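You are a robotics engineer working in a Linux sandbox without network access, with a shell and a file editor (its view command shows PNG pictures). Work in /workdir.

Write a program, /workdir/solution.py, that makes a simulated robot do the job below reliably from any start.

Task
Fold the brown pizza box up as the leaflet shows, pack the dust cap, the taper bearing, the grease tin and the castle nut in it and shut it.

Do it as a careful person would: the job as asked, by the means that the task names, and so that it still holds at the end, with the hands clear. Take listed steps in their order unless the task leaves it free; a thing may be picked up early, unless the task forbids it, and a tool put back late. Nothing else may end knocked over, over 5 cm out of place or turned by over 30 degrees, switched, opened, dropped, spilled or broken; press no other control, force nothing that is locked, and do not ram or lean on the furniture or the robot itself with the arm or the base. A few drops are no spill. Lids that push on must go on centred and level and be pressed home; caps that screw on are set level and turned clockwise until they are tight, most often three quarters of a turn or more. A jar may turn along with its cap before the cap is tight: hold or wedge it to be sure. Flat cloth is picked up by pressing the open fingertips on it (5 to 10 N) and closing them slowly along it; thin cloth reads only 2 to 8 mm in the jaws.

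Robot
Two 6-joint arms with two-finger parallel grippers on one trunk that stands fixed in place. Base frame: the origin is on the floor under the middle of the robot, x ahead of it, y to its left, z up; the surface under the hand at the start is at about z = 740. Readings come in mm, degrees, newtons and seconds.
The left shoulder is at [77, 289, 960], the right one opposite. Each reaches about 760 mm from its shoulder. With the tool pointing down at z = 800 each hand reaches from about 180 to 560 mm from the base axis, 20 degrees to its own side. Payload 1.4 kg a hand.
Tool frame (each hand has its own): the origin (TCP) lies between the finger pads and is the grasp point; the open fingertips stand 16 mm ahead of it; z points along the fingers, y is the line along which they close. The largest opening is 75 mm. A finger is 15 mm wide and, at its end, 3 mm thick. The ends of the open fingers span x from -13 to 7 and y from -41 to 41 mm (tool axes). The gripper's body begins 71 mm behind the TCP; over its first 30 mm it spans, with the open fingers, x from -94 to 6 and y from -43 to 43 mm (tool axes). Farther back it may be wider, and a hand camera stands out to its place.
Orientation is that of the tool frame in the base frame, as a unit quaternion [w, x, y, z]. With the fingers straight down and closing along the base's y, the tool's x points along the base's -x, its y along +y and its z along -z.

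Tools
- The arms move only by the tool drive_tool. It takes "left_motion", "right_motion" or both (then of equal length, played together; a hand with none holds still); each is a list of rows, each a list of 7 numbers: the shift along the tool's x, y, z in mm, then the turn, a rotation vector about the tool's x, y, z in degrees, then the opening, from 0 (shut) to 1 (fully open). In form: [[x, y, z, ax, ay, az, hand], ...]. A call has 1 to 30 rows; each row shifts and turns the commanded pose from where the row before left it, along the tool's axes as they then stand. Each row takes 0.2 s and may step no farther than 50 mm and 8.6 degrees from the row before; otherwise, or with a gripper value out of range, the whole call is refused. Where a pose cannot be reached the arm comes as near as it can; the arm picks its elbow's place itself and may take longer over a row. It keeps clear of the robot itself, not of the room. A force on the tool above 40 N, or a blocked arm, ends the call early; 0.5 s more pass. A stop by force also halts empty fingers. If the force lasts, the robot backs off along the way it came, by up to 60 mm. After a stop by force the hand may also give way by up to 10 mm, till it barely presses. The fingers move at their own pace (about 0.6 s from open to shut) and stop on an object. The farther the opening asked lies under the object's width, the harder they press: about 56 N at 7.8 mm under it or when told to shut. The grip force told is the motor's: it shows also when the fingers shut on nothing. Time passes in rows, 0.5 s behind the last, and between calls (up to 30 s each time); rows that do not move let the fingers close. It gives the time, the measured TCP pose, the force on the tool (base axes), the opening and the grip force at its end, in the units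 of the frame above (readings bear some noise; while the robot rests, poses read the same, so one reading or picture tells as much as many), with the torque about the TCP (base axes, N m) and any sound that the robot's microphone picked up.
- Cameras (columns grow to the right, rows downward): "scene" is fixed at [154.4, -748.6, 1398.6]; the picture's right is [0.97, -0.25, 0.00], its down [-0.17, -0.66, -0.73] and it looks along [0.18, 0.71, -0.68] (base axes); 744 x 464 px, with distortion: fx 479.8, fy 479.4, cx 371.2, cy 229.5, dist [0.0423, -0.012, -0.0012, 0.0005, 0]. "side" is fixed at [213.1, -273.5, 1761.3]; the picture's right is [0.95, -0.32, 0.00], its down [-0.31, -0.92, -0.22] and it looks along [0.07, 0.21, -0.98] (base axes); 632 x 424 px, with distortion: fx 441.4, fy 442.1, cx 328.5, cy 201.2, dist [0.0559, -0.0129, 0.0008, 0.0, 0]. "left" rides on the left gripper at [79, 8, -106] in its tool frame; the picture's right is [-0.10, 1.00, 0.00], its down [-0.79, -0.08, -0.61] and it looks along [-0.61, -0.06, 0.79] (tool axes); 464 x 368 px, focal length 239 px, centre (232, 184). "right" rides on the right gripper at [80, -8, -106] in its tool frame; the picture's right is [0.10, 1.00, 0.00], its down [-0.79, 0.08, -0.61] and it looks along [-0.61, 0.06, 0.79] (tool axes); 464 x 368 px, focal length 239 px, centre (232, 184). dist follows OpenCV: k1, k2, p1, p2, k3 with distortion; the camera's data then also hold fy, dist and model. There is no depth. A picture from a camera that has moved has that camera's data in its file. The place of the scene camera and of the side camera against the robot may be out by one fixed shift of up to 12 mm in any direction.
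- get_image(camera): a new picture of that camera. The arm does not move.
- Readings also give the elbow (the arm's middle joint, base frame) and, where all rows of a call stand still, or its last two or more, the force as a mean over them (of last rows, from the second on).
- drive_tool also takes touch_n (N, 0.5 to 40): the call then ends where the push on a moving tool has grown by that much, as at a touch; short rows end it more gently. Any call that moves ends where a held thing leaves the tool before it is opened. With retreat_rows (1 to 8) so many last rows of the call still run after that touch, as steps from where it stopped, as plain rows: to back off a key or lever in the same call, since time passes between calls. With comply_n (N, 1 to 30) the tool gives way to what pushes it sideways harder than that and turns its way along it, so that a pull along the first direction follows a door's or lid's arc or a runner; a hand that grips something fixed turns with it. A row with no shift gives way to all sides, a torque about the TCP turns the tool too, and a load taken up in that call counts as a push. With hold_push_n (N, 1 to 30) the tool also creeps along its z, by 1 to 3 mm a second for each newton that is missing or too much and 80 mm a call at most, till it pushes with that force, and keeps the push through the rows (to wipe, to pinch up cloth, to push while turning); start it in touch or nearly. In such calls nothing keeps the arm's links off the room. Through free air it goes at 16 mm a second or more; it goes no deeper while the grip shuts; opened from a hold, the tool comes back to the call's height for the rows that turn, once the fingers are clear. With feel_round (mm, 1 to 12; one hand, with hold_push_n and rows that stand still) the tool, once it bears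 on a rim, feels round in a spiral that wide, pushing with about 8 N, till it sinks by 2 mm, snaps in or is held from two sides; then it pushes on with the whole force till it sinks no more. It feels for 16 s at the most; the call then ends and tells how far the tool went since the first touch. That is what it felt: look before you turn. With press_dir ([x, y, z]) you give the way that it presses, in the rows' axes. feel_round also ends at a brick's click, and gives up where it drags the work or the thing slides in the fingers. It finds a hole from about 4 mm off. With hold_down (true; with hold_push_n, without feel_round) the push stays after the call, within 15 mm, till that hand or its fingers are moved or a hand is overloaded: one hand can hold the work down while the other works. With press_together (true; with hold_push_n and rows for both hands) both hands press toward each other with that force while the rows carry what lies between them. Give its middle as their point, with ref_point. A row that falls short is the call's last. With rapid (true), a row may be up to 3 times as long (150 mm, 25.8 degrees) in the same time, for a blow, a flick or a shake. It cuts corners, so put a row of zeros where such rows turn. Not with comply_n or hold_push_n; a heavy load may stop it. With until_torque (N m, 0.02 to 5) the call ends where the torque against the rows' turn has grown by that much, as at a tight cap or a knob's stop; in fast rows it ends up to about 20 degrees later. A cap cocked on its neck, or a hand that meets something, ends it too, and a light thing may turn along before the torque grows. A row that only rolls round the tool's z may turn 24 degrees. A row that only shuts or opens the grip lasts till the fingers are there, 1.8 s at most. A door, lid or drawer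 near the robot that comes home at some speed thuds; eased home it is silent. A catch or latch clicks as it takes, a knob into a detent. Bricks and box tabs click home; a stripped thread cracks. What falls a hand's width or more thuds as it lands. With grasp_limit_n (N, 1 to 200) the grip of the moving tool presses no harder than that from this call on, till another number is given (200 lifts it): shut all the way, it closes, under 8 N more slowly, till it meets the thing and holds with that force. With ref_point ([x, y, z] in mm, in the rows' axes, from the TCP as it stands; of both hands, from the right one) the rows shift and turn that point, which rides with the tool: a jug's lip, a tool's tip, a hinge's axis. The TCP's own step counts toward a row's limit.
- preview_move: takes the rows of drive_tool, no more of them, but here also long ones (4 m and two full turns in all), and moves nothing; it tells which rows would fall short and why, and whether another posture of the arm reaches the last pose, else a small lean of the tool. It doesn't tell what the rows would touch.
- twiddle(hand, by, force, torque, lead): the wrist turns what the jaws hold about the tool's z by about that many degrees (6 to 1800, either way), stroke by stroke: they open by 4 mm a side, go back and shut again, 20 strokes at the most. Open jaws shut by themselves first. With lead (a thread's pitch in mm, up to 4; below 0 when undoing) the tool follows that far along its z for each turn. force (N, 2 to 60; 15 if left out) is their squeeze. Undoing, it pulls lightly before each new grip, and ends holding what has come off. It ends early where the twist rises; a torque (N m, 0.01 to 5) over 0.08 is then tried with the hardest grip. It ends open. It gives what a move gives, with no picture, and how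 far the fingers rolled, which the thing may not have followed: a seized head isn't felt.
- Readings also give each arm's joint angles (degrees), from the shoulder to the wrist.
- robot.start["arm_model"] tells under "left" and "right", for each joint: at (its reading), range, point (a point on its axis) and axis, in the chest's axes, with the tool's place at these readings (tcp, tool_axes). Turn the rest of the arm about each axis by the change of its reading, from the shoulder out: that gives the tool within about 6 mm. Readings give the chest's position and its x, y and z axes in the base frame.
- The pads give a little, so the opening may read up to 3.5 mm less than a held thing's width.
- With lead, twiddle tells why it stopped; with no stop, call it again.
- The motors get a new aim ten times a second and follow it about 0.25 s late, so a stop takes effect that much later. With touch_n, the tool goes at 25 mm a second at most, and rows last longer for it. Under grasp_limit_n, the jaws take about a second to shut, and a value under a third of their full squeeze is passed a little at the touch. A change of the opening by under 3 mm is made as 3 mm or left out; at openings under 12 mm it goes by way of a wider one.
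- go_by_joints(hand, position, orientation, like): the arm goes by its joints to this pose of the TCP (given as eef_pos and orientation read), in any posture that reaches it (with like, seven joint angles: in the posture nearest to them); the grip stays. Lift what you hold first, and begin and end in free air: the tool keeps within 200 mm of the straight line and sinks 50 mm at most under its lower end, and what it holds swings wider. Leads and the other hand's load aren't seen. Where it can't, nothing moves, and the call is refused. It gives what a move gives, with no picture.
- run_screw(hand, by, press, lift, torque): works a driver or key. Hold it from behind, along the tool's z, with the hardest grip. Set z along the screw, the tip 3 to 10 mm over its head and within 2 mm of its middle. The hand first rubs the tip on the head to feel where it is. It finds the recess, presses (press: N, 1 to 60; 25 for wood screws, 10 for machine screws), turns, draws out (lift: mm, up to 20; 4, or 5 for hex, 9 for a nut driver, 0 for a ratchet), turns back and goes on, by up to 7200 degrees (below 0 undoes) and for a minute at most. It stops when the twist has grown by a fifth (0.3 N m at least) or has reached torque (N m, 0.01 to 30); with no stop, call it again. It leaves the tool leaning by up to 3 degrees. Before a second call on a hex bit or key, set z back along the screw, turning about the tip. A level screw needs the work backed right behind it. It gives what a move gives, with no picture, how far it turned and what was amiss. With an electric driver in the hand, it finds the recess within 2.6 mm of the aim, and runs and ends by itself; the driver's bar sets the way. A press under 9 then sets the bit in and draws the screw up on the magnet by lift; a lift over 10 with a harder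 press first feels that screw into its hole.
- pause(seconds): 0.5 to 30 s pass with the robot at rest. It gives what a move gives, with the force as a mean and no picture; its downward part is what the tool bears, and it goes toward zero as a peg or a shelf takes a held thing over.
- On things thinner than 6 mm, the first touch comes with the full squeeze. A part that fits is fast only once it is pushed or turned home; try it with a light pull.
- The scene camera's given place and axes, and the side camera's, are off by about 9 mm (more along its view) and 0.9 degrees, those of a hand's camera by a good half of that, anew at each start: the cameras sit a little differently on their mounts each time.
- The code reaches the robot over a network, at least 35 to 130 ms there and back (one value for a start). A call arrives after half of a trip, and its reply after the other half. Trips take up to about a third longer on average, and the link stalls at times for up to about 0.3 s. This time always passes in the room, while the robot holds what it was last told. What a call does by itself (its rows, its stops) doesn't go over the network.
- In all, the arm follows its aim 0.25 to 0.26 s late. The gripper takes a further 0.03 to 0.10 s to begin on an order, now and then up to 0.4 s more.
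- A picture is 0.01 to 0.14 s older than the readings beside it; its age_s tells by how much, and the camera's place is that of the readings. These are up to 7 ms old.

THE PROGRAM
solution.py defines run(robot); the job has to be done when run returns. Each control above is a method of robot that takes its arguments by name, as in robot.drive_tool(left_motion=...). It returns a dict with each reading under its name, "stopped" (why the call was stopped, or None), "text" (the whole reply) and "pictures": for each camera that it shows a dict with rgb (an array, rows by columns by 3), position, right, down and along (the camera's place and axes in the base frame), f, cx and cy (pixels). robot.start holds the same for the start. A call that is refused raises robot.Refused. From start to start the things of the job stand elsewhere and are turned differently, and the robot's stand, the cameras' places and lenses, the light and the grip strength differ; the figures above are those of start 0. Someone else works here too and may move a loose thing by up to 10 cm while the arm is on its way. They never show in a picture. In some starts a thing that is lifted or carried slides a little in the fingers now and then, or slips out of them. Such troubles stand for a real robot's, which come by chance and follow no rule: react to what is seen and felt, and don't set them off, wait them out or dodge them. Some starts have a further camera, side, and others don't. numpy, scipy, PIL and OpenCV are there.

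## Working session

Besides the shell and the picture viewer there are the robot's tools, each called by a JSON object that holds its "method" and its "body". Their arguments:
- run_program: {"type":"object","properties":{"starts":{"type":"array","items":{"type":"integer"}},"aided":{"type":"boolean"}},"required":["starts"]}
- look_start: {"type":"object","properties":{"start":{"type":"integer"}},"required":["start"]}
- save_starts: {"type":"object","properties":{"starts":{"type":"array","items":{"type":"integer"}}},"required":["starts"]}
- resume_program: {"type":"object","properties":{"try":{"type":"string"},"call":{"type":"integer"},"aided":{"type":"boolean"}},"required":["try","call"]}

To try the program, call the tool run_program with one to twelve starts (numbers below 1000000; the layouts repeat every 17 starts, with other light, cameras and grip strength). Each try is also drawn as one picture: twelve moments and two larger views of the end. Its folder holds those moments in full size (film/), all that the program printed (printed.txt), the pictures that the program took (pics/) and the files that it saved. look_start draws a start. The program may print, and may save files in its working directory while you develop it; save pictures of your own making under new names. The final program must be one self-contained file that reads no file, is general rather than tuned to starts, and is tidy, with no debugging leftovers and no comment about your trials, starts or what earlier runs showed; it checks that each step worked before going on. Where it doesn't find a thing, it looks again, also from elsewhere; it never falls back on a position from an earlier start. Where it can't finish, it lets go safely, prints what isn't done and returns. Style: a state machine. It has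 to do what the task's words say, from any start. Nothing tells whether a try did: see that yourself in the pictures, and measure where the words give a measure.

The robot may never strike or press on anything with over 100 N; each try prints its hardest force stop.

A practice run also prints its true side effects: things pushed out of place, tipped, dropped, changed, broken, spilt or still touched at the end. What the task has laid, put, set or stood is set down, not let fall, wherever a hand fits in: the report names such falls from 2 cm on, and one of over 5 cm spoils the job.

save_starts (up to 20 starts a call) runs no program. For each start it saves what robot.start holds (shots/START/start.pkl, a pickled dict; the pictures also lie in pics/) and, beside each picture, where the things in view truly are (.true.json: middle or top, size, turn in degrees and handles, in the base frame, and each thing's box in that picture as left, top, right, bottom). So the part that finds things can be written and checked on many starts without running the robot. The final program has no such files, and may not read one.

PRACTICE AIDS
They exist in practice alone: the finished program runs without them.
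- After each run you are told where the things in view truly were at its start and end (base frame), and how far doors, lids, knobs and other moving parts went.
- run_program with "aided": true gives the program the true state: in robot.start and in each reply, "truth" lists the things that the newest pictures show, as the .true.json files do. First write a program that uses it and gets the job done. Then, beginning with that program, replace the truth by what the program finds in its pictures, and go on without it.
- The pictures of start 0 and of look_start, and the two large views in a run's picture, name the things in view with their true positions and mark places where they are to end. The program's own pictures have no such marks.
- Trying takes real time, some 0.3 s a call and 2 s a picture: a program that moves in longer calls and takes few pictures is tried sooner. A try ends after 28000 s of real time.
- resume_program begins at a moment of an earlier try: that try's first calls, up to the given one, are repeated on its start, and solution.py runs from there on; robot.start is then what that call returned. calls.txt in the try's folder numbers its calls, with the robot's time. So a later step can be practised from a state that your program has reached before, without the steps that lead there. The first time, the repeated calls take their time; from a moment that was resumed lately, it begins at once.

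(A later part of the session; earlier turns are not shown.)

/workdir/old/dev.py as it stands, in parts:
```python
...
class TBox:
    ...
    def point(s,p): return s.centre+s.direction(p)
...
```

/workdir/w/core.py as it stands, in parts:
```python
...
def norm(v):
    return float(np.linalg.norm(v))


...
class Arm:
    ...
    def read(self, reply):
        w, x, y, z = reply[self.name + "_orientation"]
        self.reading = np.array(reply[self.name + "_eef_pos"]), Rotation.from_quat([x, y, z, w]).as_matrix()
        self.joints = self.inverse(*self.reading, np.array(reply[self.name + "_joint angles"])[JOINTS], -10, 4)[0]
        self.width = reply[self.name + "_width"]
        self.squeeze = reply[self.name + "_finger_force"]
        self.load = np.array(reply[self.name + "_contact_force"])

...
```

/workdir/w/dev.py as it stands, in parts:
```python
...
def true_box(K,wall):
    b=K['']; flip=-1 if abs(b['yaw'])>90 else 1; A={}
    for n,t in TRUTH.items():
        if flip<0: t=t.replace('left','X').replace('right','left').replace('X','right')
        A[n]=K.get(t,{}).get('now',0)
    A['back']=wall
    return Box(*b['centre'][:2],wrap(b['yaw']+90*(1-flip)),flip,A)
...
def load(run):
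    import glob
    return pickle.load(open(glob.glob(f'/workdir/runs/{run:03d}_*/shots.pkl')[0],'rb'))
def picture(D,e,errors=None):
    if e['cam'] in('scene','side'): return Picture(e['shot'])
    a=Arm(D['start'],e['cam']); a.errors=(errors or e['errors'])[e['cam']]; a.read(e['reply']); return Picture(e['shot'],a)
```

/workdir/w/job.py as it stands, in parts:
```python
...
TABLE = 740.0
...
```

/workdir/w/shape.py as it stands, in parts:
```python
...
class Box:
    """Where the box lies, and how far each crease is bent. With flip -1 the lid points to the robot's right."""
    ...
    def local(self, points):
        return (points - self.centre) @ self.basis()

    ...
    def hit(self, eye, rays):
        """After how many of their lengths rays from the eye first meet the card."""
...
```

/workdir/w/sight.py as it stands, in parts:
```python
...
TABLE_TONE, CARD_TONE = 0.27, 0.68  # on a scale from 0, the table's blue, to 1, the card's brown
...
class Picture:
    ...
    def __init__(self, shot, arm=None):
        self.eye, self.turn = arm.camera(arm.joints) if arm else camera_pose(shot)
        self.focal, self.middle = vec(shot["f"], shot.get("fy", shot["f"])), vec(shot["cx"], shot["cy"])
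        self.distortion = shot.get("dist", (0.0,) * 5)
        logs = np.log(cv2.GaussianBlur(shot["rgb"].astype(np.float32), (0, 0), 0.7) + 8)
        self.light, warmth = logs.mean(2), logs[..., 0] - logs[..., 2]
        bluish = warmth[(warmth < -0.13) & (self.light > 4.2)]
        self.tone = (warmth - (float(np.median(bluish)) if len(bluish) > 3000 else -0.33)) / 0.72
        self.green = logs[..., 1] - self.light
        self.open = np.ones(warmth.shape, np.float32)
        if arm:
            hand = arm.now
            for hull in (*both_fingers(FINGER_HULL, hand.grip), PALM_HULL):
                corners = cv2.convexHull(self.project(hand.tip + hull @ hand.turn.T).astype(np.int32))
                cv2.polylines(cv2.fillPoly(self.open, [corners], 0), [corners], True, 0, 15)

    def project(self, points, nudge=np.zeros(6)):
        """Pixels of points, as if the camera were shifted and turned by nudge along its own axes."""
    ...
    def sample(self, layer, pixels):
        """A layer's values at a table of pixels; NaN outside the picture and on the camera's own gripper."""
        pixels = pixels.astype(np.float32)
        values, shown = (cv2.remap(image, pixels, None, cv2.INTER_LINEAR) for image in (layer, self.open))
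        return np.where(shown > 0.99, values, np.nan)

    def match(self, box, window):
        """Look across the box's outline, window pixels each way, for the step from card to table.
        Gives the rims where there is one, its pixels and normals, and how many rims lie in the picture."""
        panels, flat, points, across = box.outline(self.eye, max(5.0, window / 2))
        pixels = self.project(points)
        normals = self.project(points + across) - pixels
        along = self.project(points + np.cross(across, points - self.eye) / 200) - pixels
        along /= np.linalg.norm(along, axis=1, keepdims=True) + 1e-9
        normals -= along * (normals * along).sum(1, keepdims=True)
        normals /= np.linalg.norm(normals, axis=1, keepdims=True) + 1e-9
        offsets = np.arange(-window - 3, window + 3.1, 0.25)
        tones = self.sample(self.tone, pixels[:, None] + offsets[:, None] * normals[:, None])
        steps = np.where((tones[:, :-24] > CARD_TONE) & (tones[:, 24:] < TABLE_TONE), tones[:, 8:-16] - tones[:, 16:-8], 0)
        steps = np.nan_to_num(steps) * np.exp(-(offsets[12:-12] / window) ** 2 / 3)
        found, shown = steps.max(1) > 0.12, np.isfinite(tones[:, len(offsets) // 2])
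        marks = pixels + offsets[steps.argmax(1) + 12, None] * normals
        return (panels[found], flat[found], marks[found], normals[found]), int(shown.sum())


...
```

View /workdir/w/o.png

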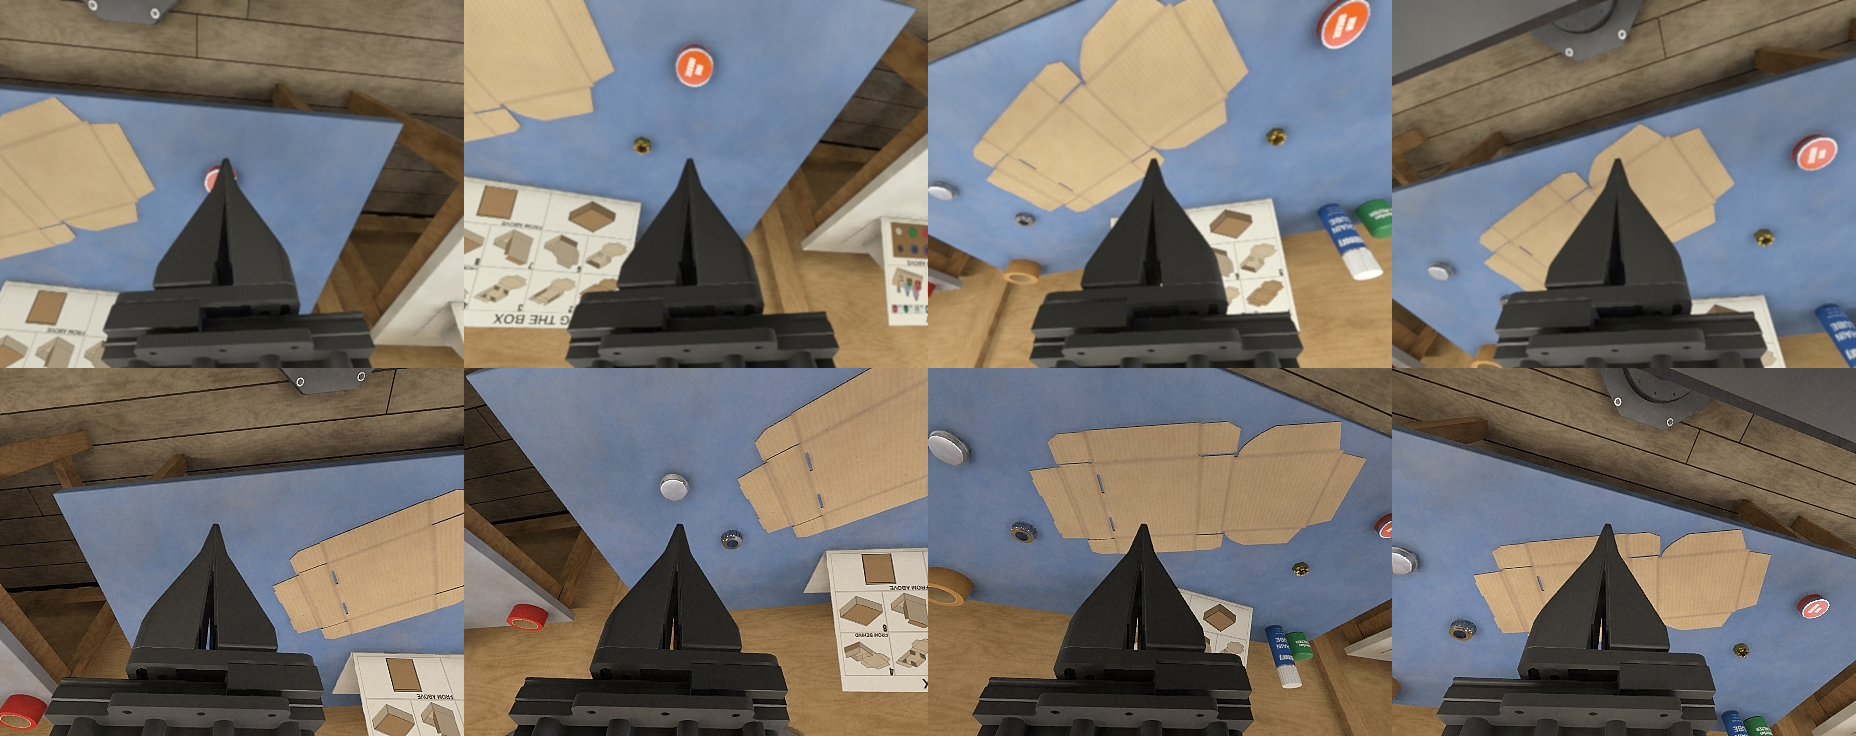

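```bash
cd /workdir; python3 - <<'EOF'
s=open('w/sight.py').read()
s=s.replace('''        self.green = logs[..., 1] - self.light
''','''        self.red = logs[..., 0] - logs[..., 1]
        smooth = cv2.GaussianBlur(self.light, (0, 0), 0.7)
        self.busy = np.hypot(cv2.Sobel(smooth, -1, 1, 0), cv2.Sobel(smooth, -1, 0, 1)) / 8
''')
s=s.replace('''    def match(self, box, window):''','''    def plan_view(self, points):
        """The pixels of a table of points; those seen too much from the side are put outside the picture."""
        rays = points - self.eye
        steep = np.hypot(rays[..., 0], rays[..., 1]) < -1.5 * rays[..., 2]
        return np.where(steep[..., None], self.project(points), -9.0)

    def match(self, box, window):''')
s+='''

def grid(low, high, step, height):
    return np.stack(np.meshgrid(np.arange(low[0], high[0], step), np.arange(low[1], high[1], step), float(height),
                                indexing="ij"), -1)[:, :, 0]


def disc(outer, inner=-1.0):
    """A filter that averages over a disc or a ring."""
    span = np.arange(-int(outer), int(outer) + 1)
    shape = (np.hypot(span[:, None], span) <= outer) & (np.hypot(span[:, None], span) > inner)
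    return (shape / shape.sum()).astype(np.float32)


def spot_parts(picture, box, low, high, floor=TABLE):
    """The small round things between two corners that stand out from the table or the card: a list of
    (name, middle, how clearly it stands out)."""
    points = grid(low, high, 2.0, floor + 11)
    pixels = picture.plan_view(points)
    tone, light, red, busy = (picture.sample(layer, pixels) for layer in (picture.tone, picture.light, picture.red, picture.busy))
    coarse = points[::2, ::2] - picture.eye
    boxed = np.isfinite(box.hit(picture.eye, coarse.reshape(-1, 3))).reshape(coarse.shape[:2]).astype(np.uint8)
    boxed = cv2.resize(cv2.dilate(boxed, None), tone.shape[::-1]) > 0
    plain = (tone < TABLE_TONE) | (boxed & (tone > CARD_TONE) & (tone < 1.75) & (red < 0.45))
    seen = np.isfinite(tone).astype(np.float32)
    odd = np.nan_to_num(np.maximum(~plain, np.clip((busy - 0.03) / 0.04, 0, 1))).astype(np.float32) * seen
    mean = lambda layer, shape: cv2.filter2D(layer, -1, shape, borderType=cv2.BORDER_CONSTANT)
    scores = []
    for radius in (8, 13):
        inside, around = disc(radius), disc(radius + 9, radius + 4)
        score = mean(odd, inside) - 1.2 * mean(odd, around) / (mean(seen, around) + 1e-3)
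        scores.append(score * (mean(seen, disc(radius + 2)) > 0.99) * (mean(seen, around) > 0.6))
    best, found = np.maximum(*scores), []
    while best.max() > 0.5:
        cell = np.unravel_index(best.argmax(), best.shape)
        big, middle = scores[1][cell] > scores[0][cell] - 0.1, points[cell]
        for _ in range(3):
            apart = np.linalg.norm(points - middle, axis=2)
            weight = odd * (apart < (34 if big else 24))
            middle = np.einsum("ij,ijk->k", weight, points) / weight.sum()
        core = apart < (18 if big else 14)
        name = ("castle nut" if not big else "grease tin" if np.nanmean(red[core]) > 0.25 else
                "taper bearing" if np.nanstd(light[core]) > 0.25 else "dust cap")
        found.append((name, middle, float(best[cell]), [round(float(v),2) for v in (np.nanmean(red[core]),np.nanmean(tone[core]),np.nanstd(light[core]),np.nanmean(busy[core]),scores[0][cell],scores[1][cell])]))
        best[apart < 40] = 0
    return found
'''
open('w/sight.py','w').write(s)
EOF
cat > /tmp/p.py <<'EOF'
import sys; sys.path.insert(0,'/workdir/w')
from dev import *
D=load(int(sys.argv[1])); S=[e for e in D['shots'] if e['cam'] in('left','right') and e['tag'] in sys.argv[2:]]; last=S[-1]; box=Box(*last['box']); T=true_box(last['K'],0)
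t=time.time()
for e in S:
    P=picture(D,e,last['errors'])
    for n,m,sc,f in spot_parts(P,box,(120,-680),(780,680)):
        q=T.point(box.local(m)); k=min((k for k in last['K'] if k.split()[-1:] in(['cap'],['bearing'],['tin'],['nut'])),key=lambda k:norm(q-last['K'][k]['centre'])); r=m-P.eye
        print(e['n'],n.split()[1][:4],'' if k==n else 'WRONG '+k,(q-last['K'][k]['centre'])[:2].round(),round(sc,2),'tan',round(norm(r[:2])/-r[2],1),f)
print((time.time()-t)/len(S))
EOF
python3 /tmp/p.py 65 survey cal
```

```text
8 bear WRONG castle nut [-5. -5.] 0.8 tan 1.3 [0.1, 1.3, 0.27, 0.11, 0.76, 0.8]
16 tin  [5. 3.] 0.73 tan 1.3 [0.46, 1.77, 0.3, 0.1, 0.03, 0.73]
20 tin  [3. 1.] 0.96 tan 0.6 [0.33, 1.01, 0.15, 0.04, 0.01, 0.96]
20 bear WRONG castle nut [-4.  0.] 0.83 tan 1.1 [0.09, 1.2, 0.29, 0.13, 0.83, 0.81]
49 nut WRONG taper bearing [ 78. 227.] 0.61 tan 1.4 [0.04, 0.54, 0.19, 0.07, 0.61, 0.0]
49 nut WRONG taper bearing [-8. 17.] 0.57 tan 1.4 [0.02, 0.37, 0.2, 0.08, 0.57, 0.0]
59 nut WRONG taper bearing [-16.   4.] 0.63 tan 1.4 [-0.01, 0.3, 0.2, 0.1, 0.63, 0.0]
69 tin  [ 4. -0.] 0.98 tan 0.5 [0.45, 1.55, 0.26, 0.09, 0.03, 0.98]
69 nut  [-4. -0.] 0.92 tan 0.9 [0.16, 1.45, 0.3, 0.12, 0.92, 0.78]
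71 tin  [4. 2.] 0.88 tan 0.7 [0.43, 1.46, 0.25, 0.08, 0.01, 0.88]
71 bear WRONG castle nut [-4. -2.] 0.87 tan 1.0 [0.12, 1.29, 0.26, 0.13, 0.87, 0.78]
73 bear WRONG castle nut [-11.  -3.] 0.82 tan 1.2 [0.07, 1.14, 0.29, 0.13, 0.82, 0.78]
73 tin  [-1.  2.] 0.81 tan 0.9 [0.32, 1.03, 0.14, 0.05, -0.04, 0.81]
94 cap  [0. 2.] 0.98 tan 0.7 [0.03, 0.38, 0.09, 0.03, 0.39, 0.98]
94 bear  [-5. -1.] 0.8 tan 1.1 [-0.02, 0.24, 0.28, 0.12, 0.07, 0.8]
94 nut WRONG taper bearing [ 84. 219.] 0.62 tan 1.5 [0.05, 0.56, 0.14, 0.06, 0.62, 0.0]
96 cap  [-4.  7.] 0.88 tan 1.0 [0.03, 0.45, 0.18, 0.05, 0.24, 0.88]
96 cap WRONG taper bearing [-6.  3.] 0.75 tan 1.2 [0.03, 0.43, 0.22, 0.08, 0.09, 0.75]
96 nut WRONG grease tin [  1. -31.] 0.66 tan 1.4 [0.47, 1.12, 0.23, 0.13, 0.66, 0.0]
98 cap WRONG taper bearing [-15.   5.] 0.79 tan 1.4 [0.05, 0.49, 0.24, 0.1, 0.08, 0.79]
98 bear WRONG dust cap [-12.  17.] 0.7 tan 1.2 [0.01, 0.38, 0.29, 0.08, 0.5, 0.7]
0.29483553436067367
```

```bash
cd /workdir; wc -l w/*.py; cat solution.py
```

```text
    51 w/cal1.py
    35 w/cal2.py
    10 w/cal3.py
    29 w/cal4.py
    14 w/cal5.py
   312 w/core.py
    48 w/dev.py
    36 w/dry.py
    46 w/ex.py
    63 w/exp.py
    18 w/fg.py
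   473 w/job.py
    11 w/kfit.py
    22 w/kfit2.py
    37 w/kin.py
    17 w/lay.py
    36 w/lib0.py
    89 w/lib1.py
    23 w/ortho.py
    22 w/ov.py
    21 w/reach.py
   141 w/room.py
    27 w/scan.py
    31 w/scan2.py
   136 w/shape.py
   231 w/sight.py
    26 w/tips.py
    13 w/top.py
  2018 total
import sys; sys.path.insert(0,'/workdir/w')
from room import *
from dev import *
@harness(Worker)
def run(j):
    t=time.process_time()
    for a in j.body.arms: j.park(a)
    j.robot.tag='find'; j.box=j.find_blank(); T=j.robot.truth(); print('found',j.box.centre-T.centre,round(j.box.yaw-T.yaw),j.box.flip*T.flip)
    j.robot.tag='cal'; ok=j.calibrate(14,35); print(ok,len(j.calibration.views),j.calibration.solve().max().round(1),j.box.centre-T.centre,round(j.box.yaw-T.yaw,1))
    j.robot.tag='survey'
    for a in j.body.arms:
        print(a.errors)
        for w in j.survey_views(a): j.travel(a,w); j.picture(a)
        side=(0,1 if a.name=='left' else -1,0); p=j.at(0,0,3); p=min([j.at(0,v,3) for v in(-60,0,60,120,180)],key=lambda p:norm(p-a.points[0]))
        for lean in (0,39):
            w=Way(p,axes(-UP-vec(*side)*tan(lean),vec(*side)-vec(.4,0,0)*(lean==0)),0); w=w.but(UP*5.5*sin(lean))
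            if not a.reaches(w): continue
            j.travel(a,w.but(UP*14)); z=[]
            for h,f in((8,0),(3,0),(0,0),(0,3),(0,6),(0,12)): j.go(a,w.but(UP*h,force=-f*UP),mm=3); z.append(f'{a.now.tip[2]-w.tip[2]:.1f}/{a.load[2]:.0f}')
            print('touch',lean,*z); j.go(a,w.but(UP*20))
        j.park(a)
    j.picture('scene'); print('cpu',round(time.process_time()-t))
```

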